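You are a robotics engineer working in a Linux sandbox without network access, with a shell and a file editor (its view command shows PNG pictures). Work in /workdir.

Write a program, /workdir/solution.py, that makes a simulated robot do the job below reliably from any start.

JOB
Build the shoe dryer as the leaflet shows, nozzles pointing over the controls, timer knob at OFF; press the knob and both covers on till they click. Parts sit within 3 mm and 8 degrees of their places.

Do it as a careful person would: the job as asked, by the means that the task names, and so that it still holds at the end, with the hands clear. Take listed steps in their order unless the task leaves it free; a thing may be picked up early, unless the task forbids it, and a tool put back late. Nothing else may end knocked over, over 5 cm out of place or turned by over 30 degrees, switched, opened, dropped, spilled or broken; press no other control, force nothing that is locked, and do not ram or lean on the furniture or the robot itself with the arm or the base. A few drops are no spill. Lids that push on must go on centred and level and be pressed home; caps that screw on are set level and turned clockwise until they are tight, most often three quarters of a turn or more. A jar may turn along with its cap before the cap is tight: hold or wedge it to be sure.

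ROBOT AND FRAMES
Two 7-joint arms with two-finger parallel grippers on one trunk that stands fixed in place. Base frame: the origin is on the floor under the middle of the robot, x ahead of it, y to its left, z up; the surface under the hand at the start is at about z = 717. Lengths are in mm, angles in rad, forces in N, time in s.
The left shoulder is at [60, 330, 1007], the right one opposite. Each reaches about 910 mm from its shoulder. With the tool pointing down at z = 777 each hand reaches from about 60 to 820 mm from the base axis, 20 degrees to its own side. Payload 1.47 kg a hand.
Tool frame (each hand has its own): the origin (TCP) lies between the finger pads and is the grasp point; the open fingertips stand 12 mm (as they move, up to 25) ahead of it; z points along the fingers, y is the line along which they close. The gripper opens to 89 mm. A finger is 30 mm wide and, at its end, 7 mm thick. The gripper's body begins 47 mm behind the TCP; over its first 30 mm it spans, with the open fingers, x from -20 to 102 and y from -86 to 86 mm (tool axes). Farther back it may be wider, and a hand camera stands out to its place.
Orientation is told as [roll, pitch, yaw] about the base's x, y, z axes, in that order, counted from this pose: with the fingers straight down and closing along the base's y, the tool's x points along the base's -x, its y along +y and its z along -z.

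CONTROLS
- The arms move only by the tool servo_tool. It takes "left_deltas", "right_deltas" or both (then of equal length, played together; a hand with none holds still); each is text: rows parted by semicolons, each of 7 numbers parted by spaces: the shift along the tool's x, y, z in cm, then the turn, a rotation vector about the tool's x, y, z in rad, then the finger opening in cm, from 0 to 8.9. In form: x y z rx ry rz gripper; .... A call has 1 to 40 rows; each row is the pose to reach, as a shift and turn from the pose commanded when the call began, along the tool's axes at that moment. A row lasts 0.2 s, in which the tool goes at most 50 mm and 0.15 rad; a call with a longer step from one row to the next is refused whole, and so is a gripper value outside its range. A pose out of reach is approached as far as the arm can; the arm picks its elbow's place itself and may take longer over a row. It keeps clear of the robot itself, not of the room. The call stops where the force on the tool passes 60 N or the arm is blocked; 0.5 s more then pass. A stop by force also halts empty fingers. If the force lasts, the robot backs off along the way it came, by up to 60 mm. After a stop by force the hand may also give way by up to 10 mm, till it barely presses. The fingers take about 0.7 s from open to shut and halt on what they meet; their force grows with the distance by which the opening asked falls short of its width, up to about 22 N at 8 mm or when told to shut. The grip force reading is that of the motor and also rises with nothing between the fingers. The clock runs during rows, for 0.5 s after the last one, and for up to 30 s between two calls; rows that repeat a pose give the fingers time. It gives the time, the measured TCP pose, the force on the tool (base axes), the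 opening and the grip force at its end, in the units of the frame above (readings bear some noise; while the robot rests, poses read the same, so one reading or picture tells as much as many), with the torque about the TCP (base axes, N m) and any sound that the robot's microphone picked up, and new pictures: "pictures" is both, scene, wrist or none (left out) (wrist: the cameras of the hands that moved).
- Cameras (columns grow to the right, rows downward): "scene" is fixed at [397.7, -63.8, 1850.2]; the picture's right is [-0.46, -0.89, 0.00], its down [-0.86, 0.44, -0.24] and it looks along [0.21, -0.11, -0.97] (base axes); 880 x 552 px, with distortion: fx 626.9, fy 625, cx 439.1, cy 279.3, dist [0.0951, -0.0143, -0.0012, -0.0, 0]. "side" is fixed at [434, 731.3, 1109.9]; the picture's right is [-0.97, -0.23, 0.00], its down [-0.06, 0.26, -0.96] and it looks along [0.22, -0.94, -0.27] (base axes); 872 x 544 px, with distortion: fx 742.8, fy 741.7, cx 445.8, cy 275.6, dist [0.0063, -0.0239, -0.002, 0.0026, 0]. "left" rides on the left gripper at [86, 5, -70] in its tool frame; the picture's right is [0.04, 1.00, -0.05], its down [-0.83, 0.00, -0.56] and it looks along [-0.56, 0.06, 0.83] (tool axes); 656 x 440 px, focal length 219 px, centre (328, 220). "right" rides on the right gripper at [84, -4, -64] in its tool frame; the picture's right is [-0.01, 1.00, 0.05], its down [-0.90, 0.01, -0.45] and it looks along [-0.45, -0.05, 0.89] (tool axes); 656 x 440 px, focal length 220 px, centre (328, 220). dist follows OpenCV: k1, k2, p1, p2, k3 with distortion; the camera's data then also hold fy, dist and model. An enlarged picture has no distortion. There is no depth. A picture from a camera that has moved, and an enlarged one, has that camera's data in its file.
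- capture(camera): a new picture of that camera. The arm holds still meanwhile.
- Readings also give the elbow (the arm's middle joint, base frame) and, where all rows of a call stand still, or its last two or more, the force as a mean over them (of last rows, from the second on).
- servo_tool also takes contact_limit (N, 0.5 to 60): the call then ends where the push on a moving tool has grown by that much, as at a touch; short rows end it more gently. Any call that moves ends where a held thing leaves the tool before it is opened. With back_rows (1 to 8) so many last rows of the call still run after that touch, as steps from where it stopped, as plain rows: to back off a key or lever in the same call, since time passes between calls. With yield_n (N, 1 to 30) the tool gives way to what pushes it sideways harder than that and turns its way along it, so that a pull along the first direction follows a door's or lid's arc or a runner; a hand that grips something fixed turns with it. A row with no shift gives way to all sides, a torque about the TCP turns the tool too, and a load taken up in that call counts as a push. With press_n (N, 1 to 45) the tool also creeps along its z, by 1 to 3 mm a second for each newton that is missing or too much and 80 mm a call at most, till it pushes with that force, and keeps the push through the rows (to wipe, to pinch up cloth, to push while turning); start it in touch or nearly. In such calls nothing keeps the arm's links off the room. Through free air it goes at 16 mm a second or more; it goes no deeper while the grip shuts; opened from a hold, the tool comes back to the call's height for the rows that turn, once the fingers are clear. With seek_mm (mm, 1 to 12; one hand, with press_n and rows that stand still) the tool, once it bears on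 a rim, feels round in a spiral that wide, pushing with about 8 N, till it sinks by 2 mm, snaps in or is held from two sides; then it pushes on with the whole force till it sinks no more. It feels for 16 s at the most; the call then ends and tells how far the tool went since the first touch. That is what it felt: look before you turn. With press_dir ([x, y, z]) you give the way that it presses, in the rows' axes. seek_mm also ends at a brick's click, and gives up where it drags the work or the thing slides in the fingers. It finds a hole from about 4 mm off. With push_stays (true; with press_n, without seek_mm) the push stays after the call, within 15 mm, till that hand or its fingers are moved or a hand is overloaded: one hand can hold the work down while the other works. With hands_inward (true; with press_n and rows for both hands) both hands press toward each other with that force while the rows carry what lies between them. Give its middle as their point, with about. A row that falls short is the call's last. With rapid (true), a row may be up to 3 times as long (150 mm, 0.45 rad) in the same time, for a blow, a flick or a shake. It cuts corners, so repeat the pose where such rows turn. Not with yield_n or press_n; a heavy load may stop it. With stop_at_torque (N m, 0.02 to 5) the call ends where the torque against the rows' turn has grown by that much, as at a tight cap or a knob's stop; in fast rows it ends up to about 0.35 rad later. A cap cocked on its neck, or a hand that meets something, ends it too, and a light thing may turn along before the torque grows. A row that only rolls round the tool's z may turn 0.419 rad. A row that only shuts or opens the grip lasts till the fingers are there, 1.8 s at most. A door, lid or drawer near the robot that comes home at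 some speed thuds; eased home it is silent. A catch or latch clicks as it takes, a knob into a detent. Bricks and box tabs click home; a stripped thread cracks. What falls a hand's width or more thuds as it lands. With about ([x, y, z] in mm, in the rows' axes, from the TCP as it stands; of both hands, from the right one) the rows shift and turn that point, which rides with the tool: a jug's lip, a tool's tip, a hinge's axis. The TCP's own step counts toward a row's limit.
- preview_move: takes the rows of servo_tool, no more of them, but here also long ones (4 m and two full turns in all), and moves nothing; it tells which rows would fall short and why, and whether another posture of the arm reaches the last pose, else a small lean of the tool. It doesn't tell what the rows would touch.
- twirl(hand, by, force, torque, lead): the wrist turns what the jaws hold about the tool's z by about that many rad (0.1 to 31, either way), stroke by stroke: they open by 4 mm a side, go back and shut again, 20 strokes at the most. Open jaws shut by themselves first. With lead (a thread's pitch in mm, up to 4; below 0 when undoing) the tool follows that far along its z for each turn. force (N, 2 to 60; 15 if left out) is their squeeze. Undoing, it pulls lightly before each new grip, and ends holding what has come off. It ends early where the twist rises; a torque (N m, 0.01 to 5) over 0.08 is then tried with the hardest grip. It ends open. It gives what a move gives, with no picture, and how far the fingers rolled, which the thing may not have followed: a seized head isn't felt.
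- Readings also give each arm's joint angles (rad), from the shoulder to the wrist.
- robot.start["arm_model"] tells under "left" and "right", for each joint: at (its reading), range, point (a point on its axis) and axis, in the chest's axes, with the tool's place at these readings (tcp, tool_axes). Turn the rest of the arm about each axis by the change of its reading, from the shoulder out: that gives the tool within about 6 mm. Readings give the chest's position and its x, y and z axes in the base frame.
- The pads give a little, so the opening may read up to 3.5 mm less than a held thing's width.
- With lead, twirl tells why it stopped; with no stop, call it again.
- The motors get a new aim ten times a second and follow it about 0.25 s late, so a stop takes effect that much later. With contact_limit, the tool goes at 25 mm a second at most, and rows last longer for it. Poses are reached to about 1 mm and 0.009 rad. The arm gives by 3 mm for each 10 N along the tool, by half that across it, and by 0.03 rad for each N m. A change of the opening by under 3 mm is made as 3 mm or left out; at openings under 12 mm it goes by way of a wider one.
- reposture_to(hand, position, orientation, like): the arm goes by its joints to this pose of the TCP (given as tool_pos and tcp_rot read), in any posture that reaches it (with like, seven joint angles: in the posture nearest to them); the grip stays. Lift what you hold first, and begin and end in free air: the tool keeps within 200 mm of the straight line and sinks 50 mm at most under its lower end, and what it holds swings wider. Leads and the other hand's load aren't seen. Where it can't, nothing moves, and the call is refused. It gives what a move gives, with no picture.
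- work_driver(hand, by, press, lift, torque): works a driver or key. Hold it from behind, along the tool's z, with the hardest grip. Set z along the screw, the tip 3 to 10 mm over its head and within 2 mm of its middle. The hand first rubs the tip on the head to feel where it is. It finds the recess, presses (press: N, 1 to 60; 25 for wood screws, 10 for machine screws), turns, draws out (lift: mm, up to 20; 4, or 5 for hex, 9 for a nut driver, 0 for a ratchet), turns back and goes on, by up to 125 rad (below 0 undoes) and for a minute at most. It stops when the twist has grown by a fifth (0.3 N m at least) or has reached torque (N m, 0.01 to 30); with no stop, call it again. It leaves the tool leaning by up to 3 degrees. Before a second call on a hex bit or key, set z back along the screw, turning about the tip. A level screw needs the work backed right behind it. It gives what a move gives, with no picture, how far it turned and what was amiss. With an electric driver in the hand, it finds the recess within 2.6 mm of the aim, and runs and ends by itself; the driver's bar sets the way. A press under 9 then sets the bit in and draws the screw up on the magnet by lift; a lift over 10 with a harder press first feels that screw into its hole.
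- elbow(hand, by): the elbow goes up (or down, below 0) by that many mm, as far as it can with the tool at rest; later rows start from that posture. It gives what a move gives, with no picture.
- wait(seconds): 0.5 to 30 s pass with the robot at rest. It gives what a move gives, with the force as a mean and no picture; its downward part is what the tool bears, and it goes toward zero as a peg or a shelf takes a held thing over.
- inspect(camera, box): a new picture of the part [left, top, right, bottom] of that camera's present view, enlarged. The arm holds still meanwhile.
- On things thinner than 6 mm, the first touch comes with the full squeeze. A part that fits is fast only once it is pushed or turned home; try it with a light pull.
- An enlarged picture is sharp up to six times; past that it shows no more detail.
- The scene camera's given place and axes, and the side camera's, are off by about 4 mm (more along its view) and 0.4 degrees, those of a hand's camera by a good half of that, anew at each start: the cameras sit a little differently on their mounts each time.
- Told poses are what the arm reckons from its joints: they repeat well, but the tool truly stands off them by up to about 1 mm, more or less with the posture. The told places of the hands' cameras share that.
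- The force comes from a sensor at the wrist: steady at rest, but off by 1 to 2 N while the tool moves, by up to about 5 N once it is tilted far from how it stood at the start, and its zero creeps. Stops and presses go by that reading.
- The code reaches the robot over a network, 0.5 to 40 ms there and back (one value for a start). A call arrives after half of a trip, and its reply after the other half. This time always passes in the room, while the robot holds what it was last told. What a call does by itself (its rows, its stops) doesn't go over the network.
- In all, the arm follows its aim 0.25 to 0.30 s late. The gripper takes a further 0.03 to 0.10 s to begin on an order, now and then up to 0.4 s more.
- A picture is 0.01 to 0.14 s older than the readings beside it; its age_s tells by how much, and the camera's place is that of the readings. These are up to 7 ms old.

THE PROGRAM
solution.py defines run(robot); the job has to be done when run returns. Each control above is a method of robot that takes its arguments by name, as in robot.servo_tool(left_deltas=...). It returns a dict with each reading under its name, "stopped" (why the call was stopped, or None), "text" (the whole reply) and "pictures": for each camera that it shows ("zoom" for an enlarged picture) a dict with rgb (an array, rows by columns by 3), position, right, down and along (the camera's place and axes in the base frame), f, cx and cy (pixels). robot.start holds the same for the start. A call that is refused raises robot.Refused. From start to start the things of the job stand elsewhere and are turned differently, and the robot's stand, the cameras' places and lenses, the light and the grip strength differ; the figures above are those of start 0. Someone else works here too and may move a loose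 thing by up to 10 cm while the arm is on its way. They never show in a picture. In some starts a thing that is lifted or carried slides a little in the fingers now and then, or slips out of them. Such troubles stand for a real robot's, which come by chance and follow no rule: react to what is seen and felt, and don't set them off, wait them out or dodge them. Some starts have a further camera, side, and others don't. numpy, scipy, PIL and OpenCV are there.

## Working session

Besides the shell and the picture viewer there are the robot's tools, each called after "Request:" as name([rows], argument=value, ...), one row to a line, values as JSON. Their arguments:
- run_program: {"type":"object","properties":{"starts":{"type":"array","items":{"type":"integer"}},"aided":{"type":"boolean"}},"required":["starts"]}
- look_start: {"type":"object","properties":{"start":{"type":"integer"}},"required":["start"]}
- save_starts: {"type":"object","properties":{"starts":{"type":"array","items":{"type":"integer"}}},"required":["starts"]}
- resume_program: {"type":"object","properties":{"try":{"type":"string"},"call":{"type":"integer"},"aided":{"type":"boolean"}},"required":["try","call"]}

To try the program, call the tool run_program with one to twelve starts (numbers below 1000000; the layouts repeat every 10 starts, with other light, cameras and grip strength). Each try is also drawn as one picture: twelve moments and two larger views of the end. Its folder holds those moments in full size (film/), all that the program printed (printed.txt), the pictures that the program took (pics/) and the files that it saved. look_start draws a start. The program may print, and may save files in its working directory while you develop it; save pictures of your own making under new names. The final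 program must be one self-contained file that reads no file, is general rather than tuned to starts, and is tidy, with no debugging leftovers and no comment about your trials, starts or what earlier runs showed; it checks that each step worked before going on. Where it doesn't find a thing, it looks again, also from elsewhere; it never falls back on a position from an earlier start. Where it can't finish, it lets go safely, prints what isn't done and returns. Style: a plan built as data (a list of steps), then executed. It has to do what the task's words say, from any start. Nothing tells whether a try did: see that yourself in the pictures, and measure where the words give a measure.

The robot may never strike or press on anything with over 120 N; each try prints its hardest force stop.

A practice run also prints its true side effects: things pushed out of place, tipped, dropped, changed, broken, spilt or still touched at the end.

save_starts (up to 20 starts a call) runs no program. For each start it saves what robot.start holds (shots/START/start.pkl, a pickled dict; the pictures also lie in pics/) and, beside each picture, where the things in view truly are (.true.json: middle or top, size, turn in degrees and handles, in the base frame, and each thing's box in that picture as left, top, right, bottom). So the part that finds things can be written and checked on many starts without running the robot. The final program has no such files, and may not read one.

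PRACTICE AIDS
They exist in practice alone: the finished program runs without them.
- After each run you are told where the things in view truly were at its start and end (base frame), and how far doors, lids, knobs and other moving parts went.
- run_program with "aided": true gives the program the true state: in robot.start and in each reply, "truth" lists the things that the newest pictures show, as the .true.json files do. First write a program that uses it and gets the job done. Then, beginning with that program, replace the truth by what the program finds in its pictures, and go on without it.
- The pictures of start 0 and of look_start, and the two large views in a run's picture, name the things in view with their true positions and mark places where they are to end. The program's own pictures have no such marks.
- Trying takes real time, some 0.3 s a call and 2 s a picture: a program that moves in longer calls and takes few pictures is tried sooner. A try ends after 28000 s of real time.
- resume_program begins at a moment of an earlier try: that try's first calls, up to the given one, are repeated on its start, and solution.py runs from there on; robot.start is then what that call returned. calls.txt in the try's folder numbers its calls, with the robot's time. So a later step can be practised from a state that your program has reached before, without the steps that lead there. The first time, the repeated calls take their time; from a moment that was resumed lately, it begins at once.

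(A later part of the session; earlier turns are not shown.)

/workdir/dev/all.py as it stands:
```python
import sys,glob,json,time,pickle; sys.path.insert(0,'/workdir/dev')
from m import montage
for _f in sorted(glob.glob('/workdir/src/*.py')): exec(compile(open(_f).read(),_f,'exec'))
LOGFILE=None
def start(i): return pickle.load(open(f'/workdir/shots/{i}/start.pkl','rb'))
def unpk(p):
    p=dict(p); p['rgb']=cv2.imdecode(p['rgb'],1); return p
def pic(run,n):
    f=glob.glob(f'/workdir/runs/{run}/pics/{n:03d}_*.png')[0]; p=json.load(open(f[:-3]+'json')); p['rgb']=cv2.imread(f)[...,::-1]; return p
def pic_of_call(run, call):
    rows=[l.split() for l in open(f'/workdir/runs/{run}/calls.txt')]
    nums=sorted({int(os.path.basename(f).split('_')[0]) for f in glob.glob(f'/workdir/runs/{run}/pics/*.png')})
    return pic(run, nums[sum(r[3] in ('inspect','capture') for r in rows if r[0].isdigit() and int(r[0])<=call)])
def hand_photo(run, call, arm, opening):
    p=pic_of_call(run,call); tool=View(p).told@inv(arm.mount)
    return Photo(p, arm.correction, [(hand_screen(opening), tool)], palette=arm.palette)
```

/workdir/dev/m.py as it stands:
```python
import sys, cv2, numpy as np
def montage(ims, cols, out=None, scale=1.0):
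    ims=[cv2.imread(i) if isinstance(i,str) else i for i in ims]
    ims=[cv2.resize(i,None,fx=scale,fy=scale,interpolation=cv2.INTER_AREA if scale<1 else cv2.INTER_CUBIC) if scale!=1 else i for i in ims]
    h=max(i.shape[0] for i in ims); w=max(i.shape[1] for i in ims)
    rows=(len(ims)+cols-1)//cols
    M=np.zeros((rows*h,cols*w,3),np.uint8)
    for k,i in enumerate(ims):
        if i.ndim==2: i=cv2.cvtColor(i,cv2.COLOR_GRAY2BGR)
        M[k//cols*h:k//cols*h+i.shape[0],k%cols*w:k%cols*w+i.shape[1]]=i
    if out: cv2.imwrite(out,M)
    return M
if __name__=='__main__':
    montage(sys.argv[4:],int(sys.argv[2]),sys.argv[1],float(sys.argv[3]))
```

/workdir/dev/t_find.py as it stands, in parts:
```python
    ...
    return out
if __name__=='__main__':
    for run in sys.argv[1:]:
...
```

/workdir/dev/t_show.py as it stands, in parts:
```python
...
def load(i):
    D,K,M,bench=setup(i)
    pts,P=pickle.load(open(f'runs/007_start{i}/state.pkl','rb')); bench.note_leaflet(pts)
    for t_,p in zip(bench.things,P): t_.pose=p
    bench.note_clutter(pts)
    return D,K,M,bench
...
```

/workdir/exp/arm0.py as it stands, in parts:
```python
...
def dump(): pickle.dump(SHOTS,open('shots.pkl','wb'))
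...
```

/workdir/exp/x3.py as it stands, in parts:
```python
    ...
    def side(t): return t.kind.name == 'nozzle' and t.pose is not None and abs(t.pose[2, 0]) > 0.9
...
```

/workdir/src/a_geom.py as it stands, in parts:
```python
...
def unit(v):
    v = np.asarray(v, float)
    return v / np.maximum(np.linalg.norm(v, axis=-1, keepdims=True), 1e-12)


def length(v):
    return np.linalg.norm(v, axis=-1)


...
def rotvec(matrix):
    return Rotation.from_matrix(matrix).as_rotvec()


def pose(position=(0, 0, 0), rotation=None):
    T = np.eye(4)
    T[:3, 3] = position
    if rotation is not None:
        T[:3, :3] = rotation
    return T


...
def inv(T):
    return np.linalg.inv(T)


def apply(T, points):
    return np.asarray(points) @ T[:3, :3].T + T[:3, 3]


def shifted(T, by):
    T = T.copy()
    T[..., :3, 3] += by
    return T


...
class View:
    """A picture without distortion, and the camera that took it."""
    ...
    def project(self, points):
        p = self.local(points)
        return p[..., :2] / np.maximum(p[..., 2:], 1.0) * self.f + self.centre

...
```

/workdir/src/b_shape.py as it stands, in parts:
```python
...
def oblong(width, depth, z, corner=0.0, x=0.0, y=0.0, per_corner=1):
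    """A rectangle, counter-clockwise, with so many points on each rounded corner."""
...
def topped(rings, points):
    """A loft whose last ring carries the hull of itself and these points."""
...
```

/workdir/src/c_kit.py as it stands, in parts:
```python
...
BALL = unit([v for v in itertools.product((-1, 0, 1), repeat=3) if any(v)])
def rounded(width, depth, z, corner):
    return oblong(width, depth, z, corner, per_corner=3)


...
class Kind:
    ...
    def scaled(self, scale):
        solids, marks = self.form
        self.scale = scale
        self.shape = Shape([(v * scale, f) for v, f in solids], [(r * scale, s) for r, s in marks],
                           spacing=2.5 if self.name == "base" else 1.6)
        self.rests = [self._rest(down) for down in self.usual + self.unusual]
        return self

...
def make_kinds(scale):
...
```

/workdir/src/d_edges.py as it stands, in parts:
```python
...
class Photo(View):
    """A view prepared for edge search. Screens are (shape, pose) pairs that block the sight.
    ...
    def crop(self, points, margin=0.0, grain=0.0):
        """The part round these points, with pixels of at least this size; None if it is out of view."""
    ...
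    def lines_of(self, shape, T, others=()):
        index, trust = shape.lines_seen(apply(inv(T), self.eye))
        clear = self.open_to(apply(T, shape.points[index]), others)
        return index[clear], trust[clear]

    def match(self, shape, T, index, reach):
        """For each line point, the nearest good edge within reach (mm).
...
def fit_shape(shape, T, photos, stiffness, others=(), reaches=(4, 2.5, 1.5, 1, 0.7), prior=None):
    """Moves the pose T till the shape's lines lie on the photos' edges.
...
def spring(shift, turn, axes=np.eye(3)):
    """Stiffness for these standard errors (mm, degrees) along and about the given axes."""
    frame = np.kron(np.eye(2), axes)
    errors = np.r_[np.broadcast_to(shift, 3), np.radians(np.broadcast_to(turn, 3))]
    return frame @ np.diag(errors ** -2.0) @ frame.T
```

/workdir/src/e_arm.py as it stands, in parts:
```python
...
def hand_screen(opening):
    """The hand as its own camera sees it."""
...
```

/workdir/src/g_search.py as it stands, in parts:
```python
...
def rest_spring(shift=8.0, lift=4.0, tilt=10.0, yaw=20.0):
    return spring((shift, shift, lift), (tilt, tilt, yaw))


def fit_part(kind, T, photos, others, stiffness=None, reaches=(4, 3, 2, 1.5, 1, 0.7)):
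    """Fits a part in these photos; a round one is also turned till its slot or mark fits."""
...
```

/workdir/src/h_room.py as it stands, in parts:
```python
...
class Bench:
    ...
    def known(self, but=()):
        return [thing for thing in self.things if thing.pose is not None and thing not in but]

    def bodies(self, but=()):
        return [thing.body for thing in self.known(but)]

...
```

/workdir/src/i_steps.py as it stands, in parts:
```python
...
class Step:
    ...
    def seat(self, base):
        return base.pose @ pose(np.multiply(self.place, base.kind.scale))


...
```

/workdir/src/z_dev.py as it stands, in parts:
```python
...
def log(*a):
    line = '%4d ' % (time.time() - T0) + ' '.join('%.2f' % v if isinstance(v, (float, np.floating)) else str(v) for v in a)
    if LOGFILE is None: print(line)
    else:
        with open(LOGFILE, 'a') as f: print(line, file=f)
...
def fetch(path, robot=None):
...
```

View /workdir/v/a.png

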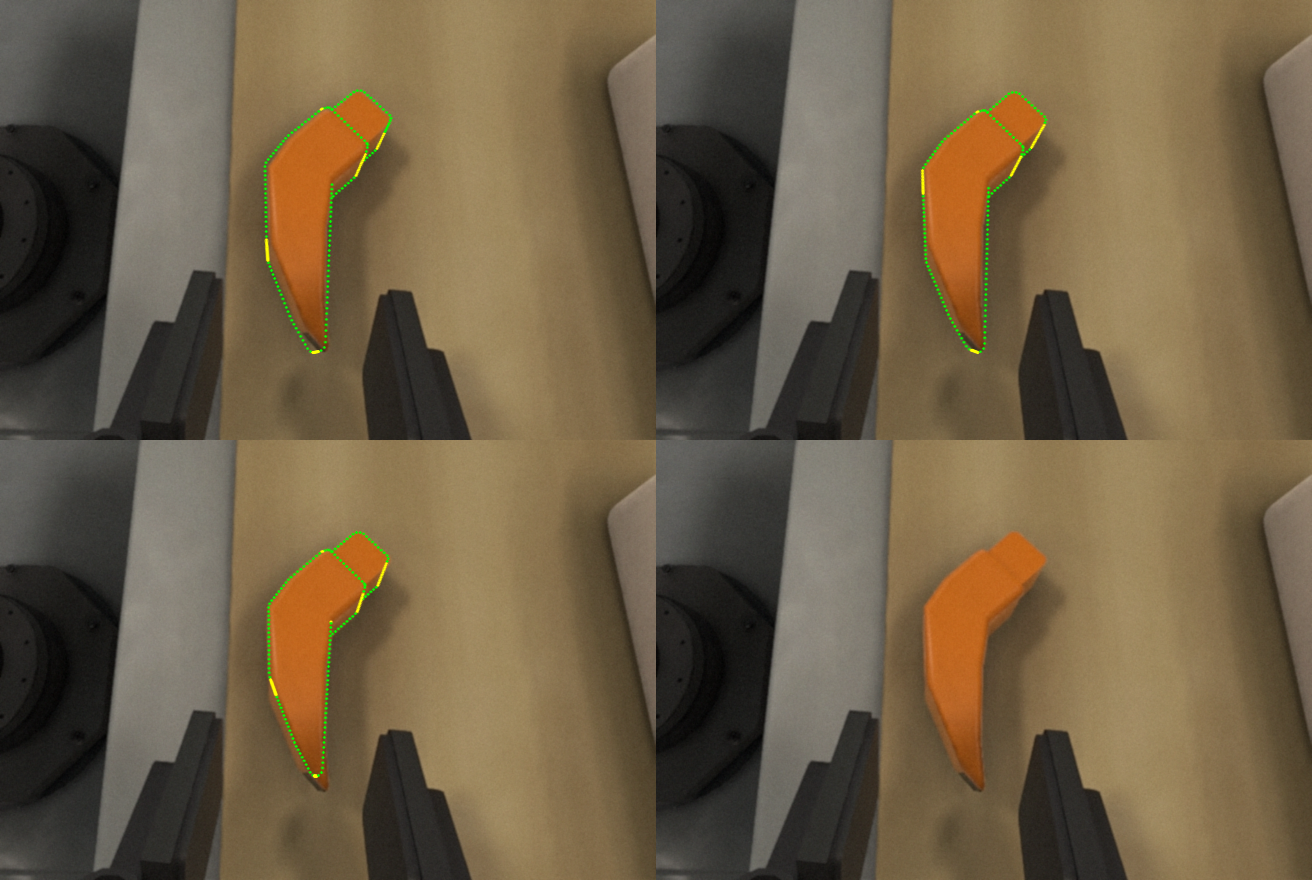

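```bash
cd /workdir && ls -t dev exp | head -80 | tr '\n' ' '; cat src/b_shape.py; cat src/a_geom.py | sed -n 1,139p
```

```text
dev: all.py cfg.json why.py endview.py stats.py mock.py t_route.py t_rake.py sh.sh mon.log find_all.sh t_find.py t_cand.py t_fan.py t_cal.py cal t_cal_prep.py t_acc.py mon.sh t_cover.py seg.sh lg.sh t_plan.py t_show.py ed.py f3.py f2.py lib.py base0.pkl f1.py sh.py m.py  exp: knob.py x4.py x3.py x1.py x2.py e4.py e3.py e2.py arm0.py e1.py 

# ======================================================================================
# Shapes: triangle meshes with the lines that a camera sees of them
# ======================================================================================

def circle(diameter, z, x=0.0, y=0.0):
    a = (np.arange(32) + 0.5) * np.pi / 16
    r = 0.5015 * diameter
    return np.column_stack([x + r * np.cos(a), y + r * np.sin(a), np.full(32, z)])


def oblong(width, depth, z, corner=0.0, x=0.0, y=0.0, per_corner=1):
    """A rectangle, counter-clockwise, with so many points on each rounded corner."""
    points = []
    for k, (sx, sy) in enumerate([(1, 1), (-1, 1), (-1, -1), (1, -1)]):
        for a in (k + np.linspace(0, 1, per_corner)) * np.pi / 2:
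            points.append([x + sx * (width / 2 - corner) + corner * np.cos(a),
                           y + sy * (depth / 2 - corner) + corner * np.sin(a), z])
    return np.array(points)


def loft(rings, bored=False):
    """The skin over rings, from the outer foot upward. Bored: the last joins the first."""
    n, m = len(rings[0]), len(rings)
    faces = []
    for k in range(m if bored else m - 1):
        for i in range(n):
            low, high, j = k * n, (k + 1) % m * n, (i + 1) % n
            faces += [(low + i, low + j, high + j), (low + i, high + j, high + i)]
    if not bored:
        top = (m - 1) * n
        for i in range(1, n - 1):
            faces += [(0, i + 1, i), (top, top + i, top + i + 1)]
    return np.vstack(rings), np.array(faces)


def hull(points):
    points = np.asarray(points, float)
    skin = ConvexHull(points)
    faces = skin.simplices.copy()
    a, b, c = points[faces].transpose(1, 0, 2)
    inward = np.sum(np.cross(b - a, c - a) * skin.equations[:, :3], 1) < 0
    faces[inward] = faces[inward, ::-1]
    return points, faces


def topped(rings, points):
    """A loft whose last ring carries the hull of itself and these points."""
    n = len(rings[-1])
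    lower, lower_faces = loft(rings)
    upper, upper_faces = hull(np.vstack([rings[-1], points]))
    shared = len(lower) - n
    faces = [lower_faces[lower_faces.min(1) < shared], upper_faces[upper_faces.max(1) >= n] + shared]
    return np.vstack([lower[:shared], upper]), np.vstack(faces)


def box(low, high):
    return hull(list(itertools.product(*zip(low, high))))


def thin_out(points, spacing):
    """Indices of one point in each cell of a grid."""
    return np.sort(np.unique(np.floor(points / spacing + 0.5), axis=0, return_index=True)[1])


class Shape:
    """Solids, and marks on them: (ring, shade), with shade -1 for dark inside, 1 for light."""

    def __init__(self, solids, marks=(), spacing=1.6):
        starts = np.cumsum([0] + [len(v) for v, _ in solids] + [len(r) for r, _ in marks])
        self.vertices = np.vstack([v for v, _ in solids] + [r for r, _ in marks])
        faces = np.vstack([f + start for (_, f), start in zip(solids, starts)])
        self.triangles = self.vertices[faces]
        a, b, c = self.triangles.transpose(1, 0, 2)
        self.areas = length(np.cross(b - a, c - a)) / 2
        self.normals = unit(np.cross(b - a, c - a))
        self.middle = (self.vertices.min(0) + self.vertices.max(0)) / 2
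        self.radius = length(self.vertices - self.middle).max()
        self.corners = self.vertices[ConvexHull(self.vertices).vertices]
        self.spacing = spacing
        if spacing:
            volumes = np.linalg.det(self.triangles)
            self.weight_at = volumes @ self.triangles.sum(1) / 4 / volumes.sum()
            self._sample_lines(faces, marks, starts[len(solids):])
            self.skin, self.skin_normals = self.scatter(4.0)
            rim = np.vstack([self.corners, self.points])
            self.cloud = np.vstack([rim[thin_out(rim, 2.5)], self.skin])

    def _sample_lines(self, faces, marks, starts):
        owner = {(f[k], f[(k + 1) % 3]): n for n, f in enumerate(faces.tolist()) for k in range(3)}
        lines = []
        for (i, j), n in owner.items():
            if i < j and (j, i) in owner:
                left, right = self.normals[n], self.normals[owner[j, i]]
                if left @ right < 0.9999:
                    lines.append((i, j, left, right, 0))
        for (ring, shade), start in zip(marks, starts):
            normal = unit(np.cross(ring, np.roll(ring, -1, 0)).sum(0))
            lines += [(start + i, start + (i + 1) % len(ring), normal, normal, shade) for i in range(len(ring))]
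        first, last, left, right, shade = map(np.array, zip(*lines))
        span = self.vertices[last] - self.vertices[first]
        counts = np.floor(length(span) / self.spacing + 0.6).astype(int)
        line = np.repeat(np.arange(len(lines)), counts)
        along = np.concatenate([(np.arange(n) + 0.5) / max(n, 1) for n in counts])
        self.points = self.vertices[first[line]] + along[:, None] * span[line]
        self.tangents = unit(span[line])
        self.left, self.right, self.shade = left[line], right[line], shade[line]
        convex = np.sum(np.cross(self.left, self.right) * self.tangents, 1) > 0
        self.sharp = np.sum(self.left * self.right, 1) < np.where(convex & (length(span)[line] > 60), 0.72, 0.55)
        self.ends = first[line], last[line], along  #DEV

    def scatter(self, spacing):
        """Points all over the skin, in no order, and the normals there."""
        dice = np.random.default_rng(0)
        face = dice.choice(len(self.areas), int(8 * self.areas.sum() / spacing ** 2), p=self.areas / self.areas.sum())
        points = np.einsum("nk,nkd->nd", dice.dirichlet([1, 1, 1], len(face)), self.triangles[face])
        keep = thin_out(points, spacing)
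        return points[keep], self.normals[face[keep]]

    def probe(self, points):
        """For points in its own frame: how deep they are inside, how far from the skin, and the skin's normal there."""
        distance, nearest = cKDTree(self.skin).query(points, k=3)
        depth = np.sum((self.skin[nearest] - points[..., None, :]) * self.skin_normals[nearest], -1)
        return depth.min(-1), distance[..., 0], self.skin_normals[nearest[..., 0]]

    def hides(self, eye, points):
        """Which points lie behind this shape as seen from the eye; all in its own frame."""
        sight = points - eye
        distance = length(sight)
        middle = self.middle - eye
        reach = np.clip(sight @ middle / distance, 0, distance)
        near = length(sight * (reach / distance)[:, None] - middle) < self.radius
        hidden = np.zeros(len(points), bool)
        if near.any():
            a, b, c = (self.triangles - eye).transpose(1, 0, 2)
            volume = np.sum(a * np.cross(b, c), 1)
            front = volume < -1e-3
            a, b, c, volume = a[front], b[front], c[front], volume[front, None]
            u, v, w = (sight[near] @ (np.cross(p, q) / volume).T for p, q in ((b, c), (c, a), (a, b)))
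            behind = u + v + w > 1 + 1.2 / distance[near, None]
            hidden[near] = (behind & (u >= 0) & (v >= 0) & (w >= 0)).any(1)
        return hidden

    def lines_seen(self, eye):
        """Indices of the line points in sight of the eye, and how much each is to be trusted."""
        sight = unit(eye - self.points)
        left, right = np.sum(sight * self.left, 1), np.sum(sight * self.right, 1)
        outline = left * right < 0
        facing = np.minimum(left, right)
        trust = np.where(self.shade != 0, 1.0 * (facing > 0.25), outline + 0.4 * (self.sharp & (facing > 0.05)))
        index = np.flatnonzero(trust)
        index = index[~self.hides(eye, self.points[index])]
        return index, trust[index] * length(np.cross(sight[index], self.tangents[index]))
"""Builds the shoe dryer with two arms, from pictures and touch alone."""
import contextlib
import copy
import functools
import itertools
import re
from dataclasses import dataclass, field, replace

import cv2
import numpy as np
from scipy import ndimage, sparse
from scipy.optimize import least_squares
from scipy.spatial import ConvexHull, cKDTree
from scipy.spatial.transform import Rotation

# ======================================================================================
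# Poses and cameras. Lengths are in mm; a pose is a 4 x 4 matrix.
# ======================================================================================

X, Y, Z = np.eye(3)
HANDS = ("left", "right")
TOOL_DOWN = np.diag([-1.0, 1.0, -1.0])


class Trouble(Exception):
    """A step did not work out."""


def unit(v):
    v = np.asarray(v, float)
    return v / np.maximum(np.linalg.norm(v, axis=-1, keepdims=True), 1e-12)


def length(v):
    return np.linalg.norm(v, axis=-1)


def rot(vector):
    return Rotation.from_rotvec(vector).as_matrix()


def rotvec(matrix):
    return Rotation.from_matrix(matrix).as_rotvec()


def pose(position=(0, 0, 0), rotation=None):
    T = np.eye(4)
    T[:3, 3] = position
    if rotation is not None:
        T[:3, :3] = rotation
    return T


def spin(angle):
    return pose(rotation=rot(Z * angle))


def inv(T):
    return np.linalg.inv(T)


def apply(T, points):
    return np.asarray(points) @ T[:3, :3].T + T[:3, 3]


def shifted(T, by):
    T = T.copy()
    T[..., :3, 3] += by
    return T


def turned(T, vector, about):
    """T turned by a rotation vector about a point, both in T's outer frame."""
    R = rot(vector)
    return pose(about - R @ about, R) @ T


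def gap(A, B):
    """Distance and angle between two poses."""
    return length(A[:3, 3] - B[:3, 3]), length(rotvec(A[:3, :3].T @ B[:3, :3]))


def heading(v):
    return np.arctan2(v[1], v[0])


def wrap(angle, period=2 * np.pi):
    return (angle + period / 2) % period - period / 2


def swing(a, b):
    """The shortest rotation vector that takes direction a to direction b."""
    axis = np.cross(a, b)
    angle = np.arctan2(length(axis), np.dot(a, b))
    if length(axis) < 1e-9:
        axis = np.cross(a, X if abs(a[0]) < 0.9 else Y)
    return unit(axis) * angle


class View:
    """A picture without distortion, and the camera that took it."""

    def __init__(self, picture, correction=None):
        rgb = np.ascontiguousarray(np.maximum(picture["rgb"], 1) * picture.get("covered", 1), dtype=np.uint8)
        self.f = float(picture["f"])
        self.centre = np.array([picture["cx"], picture["cy"]], float) - 0.5
        if picture.get("dist") is not None:
            ideal = np.array([[self.f, 0, self.centre[0]], [0, self.f, self.centre[1]], [0, 0, 1]])
            real = ideal.copy()
            real[1, 1] = picture.get("fy", self.f)
            rgb = cv2.undistort(rgb, real, np.array(picture["dist"], float), None, ideal)
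        self.rgb = rgb
        self.size = np.array(rgb.shape[1::-1])
        u, _, vt = np.linalg.svd(np.column_stack([picture["right"], picture["down"], picture["along"]]))
        self.told = pose(picture["position"], u @ vt)
        self.correct(np.eye(4) if correction is None else correction)

    def correct(self, correction):
        self.pose = self.told @ correction
        self.eye = self.pose[:3, 3]

    def local(self, points):
        return (np.asarray(points) - self.eye) @ self.pose[:3, :3]

    def project(self, points):
        p = self.local(points)
        return p[..., :2] / np.maximum(p[..., 2:], 1.0) * self.f + self.centre

    def rays(self, pixels):
        p = (np.asarray(pixels, float) - self.centre) / self.f
        return unit(np.concatenate([p, np.ones(p.shape[:-1] + (1,))], -1) @ self.pose[:3, :3].T)

    def on_level(self, pixels, z):
        """Where the rays of these pixels meet the level plane at height z."""
        d = self.rays(pixels)
        return self.eye + d * ((z - self.eye[2]) / np.minimum(d[..., 2:], -1e-6))

    def shows(self, pixels, margin=0):
        return np.all((pixels >= margin) & (pixels <= self.size - 1 - margin), axis=-1)
```

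```bash
cd /workdir && cat > dev/noz_collect.py <<'E'
exec(open('/workdir/dev/all.py').read())
out=[]
for run in sorted(os.path.basename(p) for p in glob.glob('/workdir/runs/02[1246]_*')):
    rows={int(l.split()[0]):l.split()[3] for l in open(f'/workdir/runs/{run}/calls.txt') if l.split()[0].isdigit()}
    nums=sorted({int(os.path.basename(f).split('_')[0]) for f in glob.glob(f'/workdir/runs/{run}/pics/*.png')})
    calls=[c for c in sorted(rows) if rows[c] in('inspect','capture')]
    if len(calls)!=len(nums)-1: print('skip',run); continue
    num=dict(zip(calls,nums[1:]))
    w=None; ck=None; last=0; cur=None; n=0
    for l in open(f'/workdir/runs/{run}/log.txt'):
        if m:=re.search(r'==== turn (\d+) call (\d+)',l):
            ck=int(m[2]); w=None; last=ck; cur=None
            if int(m[1])>36: break
        elif m:=re.search(r'#(\d+) t=\d+ ([lr]) .* at \[(.*?)\].* o ([\d.]+) F',l):
            prev_at=globals().get('at'); last=int(m[1]); side=m[2]; at=np.array(m[3].split(),float); op=float(m[4])
        elif m:=re.search(r'  (close|in hand|misfit) nozzle ([\d.]+)',l):
            what=m[1]
            if what=='in hand' and cur is None: continue
            try: w=w or fetch(f'/workdir/runs/{run}/ck/{ck:04d}.pkl')[0]
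            except Exception as e: print('bad',run,ck,e); break
            b=w.bench; arm=[a for a in b.arms if a.side[0]==side][0]
            nxt=[c for c in calls if c>last]
            c=nxt[2] if what=='misfit' else nxt[0]
            p=pic(run,num[c]); tool=View(p).told@inv(arm.mount)
            ph=Photo(p, arm.correction, [(hand_screen(op), tool)])
            nz=[t for t in b.known() if t.kind.name=='nozzle']
            if not nz: continue
            k=nz[0].kind
            if what=='close':
                pos=np.array(re.findall(r'\[(.*?)\]',l)[1].split(),float)
                th=min(nz,key=lambda t:length(t.pose[:3,3]-pos))
                if length(th.pose[:3,3]-pos)>20: continue
                T=th.pose; sp=rest_spring(lift=1,tilt=3)
            elif what=='in hand':
                T=shifted(cur,at-prev_at); cur=None; sp=spring(3,4)
            else:
                seats=[s.seat(b.base) for s in w.steps if s.part=='nozzle']
                T=min(seats,key=lambda S:length(ph.project(apply(S,k.shape.middle))-ph.size/2)); sp=spring(1,1.5)
                th=min(nz,key=lambda t:length(t.pose[:3,3]-T[:3,3])) if min(length(t.pose[:3,3]-T[:3,3]) for t in nz)<10 else th
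            others=b.bodies((th,))
            f=fit_part(k,T,[ph],others,sp)
            if what=='close': cur=f.pose
            if f.support<0.55: continue
            cr=ph.crop(apply(f.pose,k.shape.corners),10)
            near=[(t.kind.name,t.pose) for t in b.known((th,)) if length(t.middle-T[:3,3])<200]
            out.append(dict(run=run,call=c,what=what,scale=k.scale,prior=T,pose=f.pose,support=f.support,board=b.board.z,rgb=cv2.imencode('.png',cr.rgb)[1],f=cr.f,centre=cr.centre,cam=cr.pose,tool=tool,op=op,near=near)); n+=1
    print(run,n,flush=True)
pickle.dump(out,open('/workdir/dev/noz.pkl','wb'))
E
time python3 dev/noz_collect.py 2>&1 | tr '\n' ';'
```

```text
021_start12 28;021_start20 0;021_start21 20;021_start23 22;021_start24 26;021_start37 15;021_start47 11;022_start100 18;022_start102 0;022_start105 40;022_start107 0;022_start20 18;022_start37 29;022_start47 18;024_start110 25;024_start111 24;024_start112 39;024_start113 30;024_start114 0;024_start115 26;024_start116 32;024_start118 30;026_start201 23;026_start203 23;026_start204 35;026_start206 20;026_start208 19;026_start209 19;026_start212 42;026_start217 22;
real	1m11.297s
user	1m8.466s
sys	0m1.266s
```

```bash
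cd /workdir && cat > dev/noz_lib.py <<'E'
exec(open('/workdir/dev/all.py').read())
D=pickle.load(open('/workdir/dev/noz.pkl','rb'))
def photo_of(d):
    ph=Photo.__new__(Photo); ph.rgb=cv2.imdecode(d['rgb'],1); ph.f,ph.centre,ph.pose=d['f'],d['centre'],d['cam']; ph.eye=ph.pose[:3,3]
    ph.size=np.array(ph.rgb.shape[1::-1]); ph.screens=[(hand_screen(d['op']),d['tool'])]; ph.error=0.2; ph._blurred={}; return ph
E
cat > /tmp/t.py <<'E'
exec(open('/workdir/dev/noz_lib.py').read())
k=make_kinds(1.0)['nozzle']
dirs=np.array([unit(apply(inv(d['pose']),d['cam'][:3,3])-k.shape.middle) for d in D]); dirs[:,0]=abs(dirs[:,0])
sel=[int(np.argmax(dirs[:,0]))]
while len(sel)<15: sel.append(int(np.argmax(np.min(length(dirs[:,None]-dirs[sel]),1))))
ims=[]
for i in sel:
    d=D[i]; ph=photo_of(d); s=400/ph.size.max()
    im=cv2.resize(ph.rgb[...,::-1],None,fx=s,fy=s,interpolation=cv2.INTER_CUBIC); im=(255*(im/255.)**0.7).astype(np.uint8)
    c=np.zeros((400,400,3),np.uint8); c[:im.shape[0],:im.shape[1]]=im[:400,:400]; cv2.putText(c,'%d %s %.2f'%(i,d['what'],d['support']),(3,15),0,0.5,(255,255,255)); ims.append(c)
    print(i,dirs[i],d['what'],round(d['support'],2))
cv2.imwrite('/workdir/v/a.png',np.vstack([np.hstack(ims[j:j+5]) for j in (0,5,10)]))
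for wh in('close','in hand','misfit'): print(wh,np.percentile([d['support'] for d in D if d['what']==wh],[2,10,50,90]))
E
python3 /tmp/t.py
```

```text
500 [1.   0.06 0.02] in hand 0.97
504 [ 0.   -0.98 -0.22] close 0.95
330 [ 0.   -0.14  0.99] misfit 0.98
22 [ 0.02  0.62 -0.79] in hand 0.9
17 [0.03 0.92 0.39] in hand 0.93
616 [ 0.01 -0.31 -0.95] in hand 0.87
555 [ 0.69 -0.44  0.57] close 0.75
441 [0.63 0.46 0.63] close 0.91
498 [ 0.62  0.1  -0.78] in hand 0.88
258 [ 0.02 -0.85  0.52] close 0.93
375 [ 0.29  0.92 -0.25] close 0.92
304 [0.   0.49 0.87] close 0.86
411 [ 0.38 -0.7  -0.61] close 0.91
414 [ 0.25  0.04 -0.97] in hand 0.9
519 [0.5  0.13 0.85] misfit 0.96
close [0.67 0.81 0.92 0.96]
in hand [0.77 0.87 0.93 0.97]
misfit [0.89 0.94 0.97 0.98]
```

View /workdir/v/a.png

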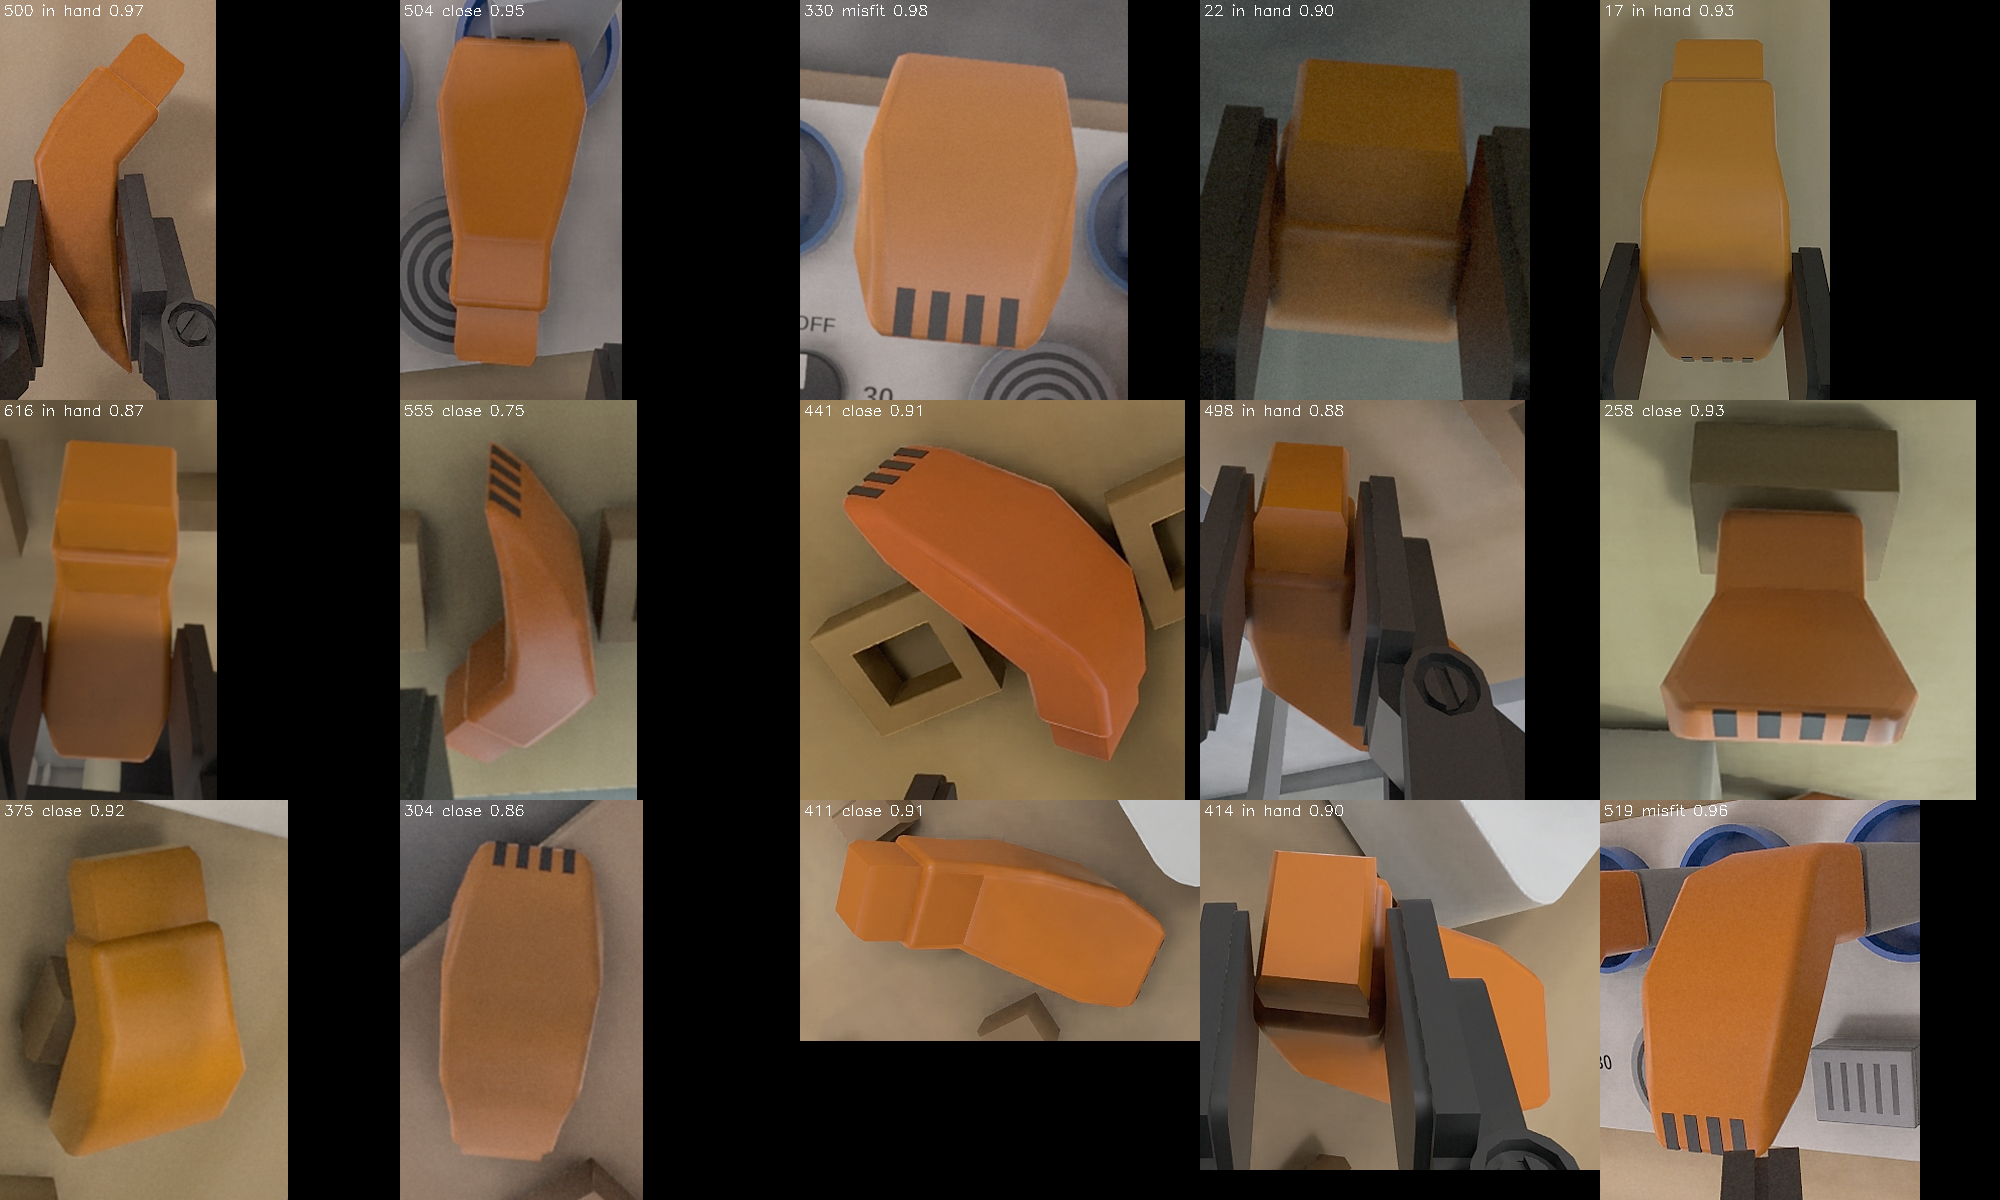

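```bash
cd /workdir && cat > dev/noz_fit.py <<'E'
exec(open('/workdir/dev/noz_lib.py').read())
names='ax ay az ar bx by bz br cx cy cz cr dx dy dz dr ex ey ez er top corner sw sl sz sp sy plug sh foot ch'.split()
P0=np.array([14.8,6,47,1.9, 17.2,-14.2,63.9,1.9, 17.5,-33.7,65.6,1.9, 14,-34.2,71.1,1.9, 12.1,-46.4,73.8,1.9, 34.5,3.4, 3.15,8.2,75.3,5.78,-44.1, 15.7,18,0,2.9])
def form(p):
    top,corner,sw,sl,sz,sp,sy,plug,sh,foot,ch=p[20:]
    neck = [(20.5, 14.6, foot, 0.05), (23.3, 17.5, ch, 0.05), (23.3, 17.5, plug, 0.05),(25.9, 20.2, plug, 1), (28.9, 23.2, sh, corner), (28.9, 23.2, top, corner)]
    points = np.vstack([[side * x, y, z] + r * BALL for x, y, z, r in p[:20].reshape(5,4) for side in (1, -1)])
    slits = [(oblong(sw, sl, sz, 0, sp * k, sy), -1) for k in (-1.5, -0.5, 0.5, 1.5)]
    return [topped([rounded(*step) for step in neck], points)], slits
def verts(p):
    s,m=form(p); return np.vstack([v for v,_ in s]+[r for r,_ in m])
K={}
def kinds(s):
    if s not in K: K[s]=make_kinds(s)
    return K[s]
k1=make_kinds(1.0)['nozzle']
dirs=np.array([unit(apply(inv(d['pose']),d['cam'][:3,3])-k1.shape.middle) for d in D]); dirs[:,0]=abs(dirs[:,0])
dens=np.exp(-(length(dirs[:,None]-dirs)/0.3)**2).sum(1); wv=np.minimum(12/dens,1)
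rng=np.random.default_rng(0); use=[i for i in range(len(D)) if rng.random()<wv[i]*2 and D[i]['support']>0.6]
print(len(use),len(D))
if __name__=='__main__':
  p=P0.copy()
  for it in range(6):
    V=verts(p); J=np.stack([(verts(p+0.01*e)-V)/0.01 for e in np.eye(len(p))],-1)
    H=np.eye(len(p))/1.0**2; g=(p-P0)/1.0**2; sups=[]; NK={}; dz=[]; sk=[]
    for i in use:
        d=D[i]; s=d['scale']
        if s not in NK: NK[s]=replace(kinds(s)['nozzle'],form=form(p)).scaled(s)
        sh=NK[s].shape; ph=photo_of(d); ph=ph.crop(apply(d['pose'],sh.corners),10,0.2); others=[(kinds(s)[n].shape,T) for n,T in d['near']]
        lying=d['what']=='close' and abs(apply(d['prior'],kinds(s)['nozzle'].shape.corners)[:,2].min()-d['board'])<1.5
        S=spring(0.7,1.2) if d['what']=='misfit' else spring(5,5)
        prior=d['prior']
        if lying: S=spring((3,3,0.7),(3,3,5)); prior=shifted(d['pose'],Z*(d['board']-apply(d['pose'],sh.corners)[:,2].min())); prior[:2,3]=d['prior'][:2,3]
        f=fit_shape(sh,d['pose'],[ph],S,others,(2,1.5,1,0.7),prior); T=d['pose']=f.pose; sups.append(f.support)
        if d['what']=='misfit': dz.append((apply(inv(prior)@T,sh.middle)-sh.middle))
        if lying: sk.append(apply(T,sh.corners)[:,2].min()-d['board'])
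        idx,tr=ph.lines_of(sh,T,others)
        if len(idx)<20: continue
        pl,cl=ph.match(sh,T,idx,1.8 if it<3 else 1.2); pts=apply(T,sh.points[idx]); miss=np.sum(pl*(pts-ph.eye),1)
        w=tr*cl*sh.spacing/8/0.25**2/(1+(miss/(0.8 if it<3 else 0.5))**2)**2
        a,b,t=(e[idx] for e in sh.ends); Jp=np.einsum('ni,nip->np',pl@T[:3,:3],s*((1-t)[:,None,None]*J[a]+t[:,None,None]*J[b]))
        mid=apply(T,sh.middle); Jt=np.hstack([pl,np.cross(pts-mid,pl)])
        strain=np.r_[mid-apply(prior,sh.middle),rotvec(T[:3,:3]@prior[:3,:3].T)]
        A=Jt.T@(Jt*w[:,None])+S; B=Jt.T@(Jp*w[:,None]); gt=Jt.T@(w*miss)+S@strain
        H+=Jp.T@(Jp*w[:,None])-B.T@np.linalg.solve(A,B); g+=Jp.T@(w*miss)-B.T@np.linalg.solve(A,gt)
    print(it,np.percentile(sups,[2,10,50,90]),'%.4f'%np.mean(sups),'seat',np.mean(dz,0),np.std(dz,0),'lying %.2f %.2f'%(np.mean(sk),np.std(sk)),flush=True)
    p=p-np.linalg.solve(H+3*np.eye(len(p)),g); p[3:20:4]=np.maximum(p[3:20:4],0.3)
    print(p,flush=True)
  print(dict(zip(names,p.round(2).tolist())))
E
time python3 dev/noz_fit.py
```

```text
212 654
0 [0.72 0.81 0.91 0.97] 0.8972 seat [-0.09  0.56  0.83] [0.56 0.44 0.33] lying -0.35 0.42
[ 14.78   5.79  47.24   2.03  17.06 -14.45  64.27   2.01  17.34 -34.11  65.85   1.97  13.42 -34.73  71.06   2.64  12.29 -46.59  74.28   1.71  34.93   3.65   3.1    8.27  75.49   5.77 -44.13  16.06  18.3    0.2    3.21]
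1 [0.7  0.81 0.92 0.97] 0.9056 seat [-0.08  0.55  0.69] [0.56 0.46 0.33] lying -0.29 0.40
[ 14.76   5.68  47.38   2.09  16.96 -14.59  64.42   2.11  17.31 -34.32  66.02   1.95  12.95 -35.25  70.96   3.2   12.42 -46.79  74.62   1.51  35.17   3.72   3.1    8.28  75.6    5.77 -44.15  16.25  18.45   0.31   3.34]
2 [0.71 0.82 0.92 0.97] 0.9069 seat [-0.07  0.53  0.61] [0.56 0.47 0.33] lying -0.28 0.38
[ 14.74   5.64  47.46   2.12  16.91 -14.67  64.5    2.17  17.34 -34.45  66.12   1.9   12.62 -35.65  70.86   3.6   12.51 -46.95  74.84   1.35  35.32   3.72   3.1    8.29  75.67   5.77 -44.16  16.35  18.54   0.38   3.42]
3 [0.71 0.82 0.92 0.97] 0.9072 seat [-0.07  0.52  0.55] [0.57 0.48 0.33] lying -0.29 0.38
[ 14.73   5.65  47.5    2.13  16.9  -14.71  64.58   2.19  17.33 -34.4   66.18   1.93  12.49 -35.87  70.9    3.71  12.56 -47.    74.98   1.3   35.32   3.72   3.1    8.27  75.72   5.77 -44.15  16.39  18.59   0.42   3.43]
4 [0.7  0.82 0.92 0.96] 0.9067 seat [-0.07  0.52  0.52] [0.57 0.48 0.33] lying -0.30 0.37
[ 14.72   5.66  47.53   2.13  16.9  -14.73  64.62   2.19  17.31 -34.37  66.21   1.94  12.4  -35.99  70.91   3.8   12.61 -47.04  75.07   1.26  35.33   3.72   3.1    8.27  75.76   5.77 -44.13  16.42  18.63   0.45   3.45]
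5 [0.7  0.82 0.92 0.96] 0.9066 seat [-0.07  0.52  0.49] [0.57 0.47 0.34] lying -0.30 0.38
[ 14.73   5.66  47.56   2.13  16.89 -14.73  64.64   2.21  17.3  -34.34  66.23   1.96  12.32 -36.15  70.94   3.87  12.64 -47.07  75.13   1.22  35.33   3.71   3.1    8.27  75.78   5.77 -44.13  16.44  18.65   0.47   3.47]
{'ax': 14.73, 'ay': 5.66, 'az': 47.56, 'ar': 2.13, 'bx': 16.89, 'by': -14.73, 'bz': 64.64, 'br': 2.21, 'cx': 17.3, 'cy': -34.34, 'cz': 66.23, 'cr': 1.96, 'dx': 12.32, 'dy': -36.15, 'dz': 70.94, 'dr': 3.87, 'ex': 12.64, 'ey': -47.07, 'ez': 75.13, 'er': 1.22, 'top': 35.33, 'corner': 3.71, 'sw': 3.1, 'sl': 8.27, 'sz': 75.78, 'sp': 5.77, 'sy': -44.13, 'plug': 16.44, 'sh': 18.65, 'foot': 0.47, 'ch': 3.47}
real	0m23.325s
user	0m23.413s
sys	0m0.140s
```

```bash
cd /workdir && cat > dev/inhand.py <<'E'
import sys,re,glob,numpy as np,collections
S=collections.defaultdict(list)
for f in sorted(sum((glob.glob(f'/workdir/runs/{a}_*/log.txt') for a in sys.argv[1:]),[])):
    first=False
    for n,l in enumerate(open(f)):
        if m:=re.search(r'==== turn (\d+)',l):
            if int(m[1])>36: break
        if m:=re.search(r'  close ([a-z ]+) ([\d.]+) .*?\] \[(.*?)\]',l): first=True; cl=l.strip(); cpos=np.array(m[3].split(),float)
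        if m:=re.search(r'MOVE .* lean (\S+) .* from \[(.*?)\] yaw \S+ tilt (\S+)',l): src=np.array(m[2].split(),float); lean=m[1]; tilt=m[3]
        if first and (m:=re.search(r'  in hand ([a-z ]+) ([\d.]+) .*?\[(.*?)\] \[(.*?)\]',l)):
            first=False; d=np.array(m[3].split(),float); a=np.array(m[4].split(),float); S[m[1]].append(np.linalg.norm(d))
            if np.linalg.norm(d)>4.5: print(f.split('/')[-2],n,m[1],m[2],d.round(1),a.round(),'lean',lean,'tilt',tilt,'src-close',(src-cpos).round(1),cl.split()[-1],cl.split('[')[0].split()[-3])
for k,v in S.items(): print(k,len(v),np.percentile(v,[50,90,99]).round(1))
E
python3 dev/inhand.py 022 024 026
```

```text
022_start105 885 nozzle 0.89 [-1.2  3.8 -3.5] [ 8. -2.  2.] lean 40>40 tilt 58.9 src-close [0.  0.  1.4] 166 0.91
022_start105 1024 nozzle 0.93 [ 0.1 -1.6  4.3] [14. -1.  1.] lean 35>22 tilt 71.7 src-close [-0.4 -0.2  0.5] 190 0.90
022_start20 697 long tube 0.88 [-6.7 -0.8 13.1] [ 0. -0. -0.] lean 29>30 tilt 0.1 src-close [-0.2 -0.8  0.8] 142 0.97
024_start110 1018 nozzle 0.81 [ 4.5  3.9 -1.7] [15. -5.  0.] lean 44>50 tilt 139.5 src-close [0.  0.  0.3] 139 0.84
024_start111 919 short tube 0.75 [-3.2  0.3  4.7] [-0. -2. -1.] lean 38>50 tilt 88.3 src-close [ 6.2  2.5 -0.9] 90 0.73
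024_start115 881 nozzle 0.89 [-2.4  3.8  3.3] [-20.  -4.   0.] lean 16>22 tilt 59.8 src-close [0.  0.4 1. ] 60 0.92
024_start118 1159 nozzle 0.94 [ 1.5 -4.4  5.6] [22.  4. -2.] lean 2>38 tilt 72.7 src-close [-0.8  0.2  0.6] 72 0.91
026_start204 883 nozzle 0.48 [ 6.5  2.2 -4.6] [-0. -4. -1.] lean 42>42 tilt 0.2 src-close [ 0.8 -0.6  0.5] 151 0.86
026_start212 1254 nozzle 0.85 [-9.5  1.6 10.9] [-0.  4. -2.] lean 53>55 tilt 139.5 src-close [-13.   -2.2   1.8] 216 0.77
026_start212 1297 nozzle 0.93 [-4.3  1.5  2.3] [1. 2. 2.] lean 46>55 tilt 86.2 src-close [0.  0.  4.5] 220 0.80
026_start212 1335 nozzle 0.88 [-8.7  2.4  3.3] [ 1. -1.  2.] lean 47>55 tilt 88.5 src-close [ 0.   0.  12.6] 224 0.76
026_start212 1362 nozzle 0.89 [-8.2  2.   3.5] [ 1. -1.  2.] lean 46>55 tilt 88.7 src-close [ 0.   0.  12.5] 228 0.78
026_start212 1388 nozzle 0.88 [-8.   1.9  3. ] [ 2. -1.  2.] lean 47>55 tilt 88.7 src-close [ 0.   0.  13.1] 232 0.78
026_start212 1417 nozzle 0.91 [-5.8  2.8  2.8] [-0.  2.  1.] lean 46>55 tilt 87.1 src-close [0.  0.  8.7] 236 0.73
026_start212 1449 nozzle 0.92 [-3.2  2.5  2.1] [0. 1. 2.] lean 46>55 tilt 85.8 src-close [0.  0.  5.5] 240 0.73
cedar block 27 [0.9 1.8 2.7]
fan wheel 27 [1.  1.7 3.7]
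air filter 24 [0.8 1.8 2.4]
timer knob 26 [1.  2.1 2.9]
cedar cover 22 [0.7 1.6 2.2]
intake cover 22 [1.1 1.8 2.7]
drip cup 113 [0.9 1.7 2.6]
nozzle 204 [1.2 2.7 9.1]
short tube 65 [1.  2.4 4.5]
long tube 49 [1.  1.8 9. ]
```

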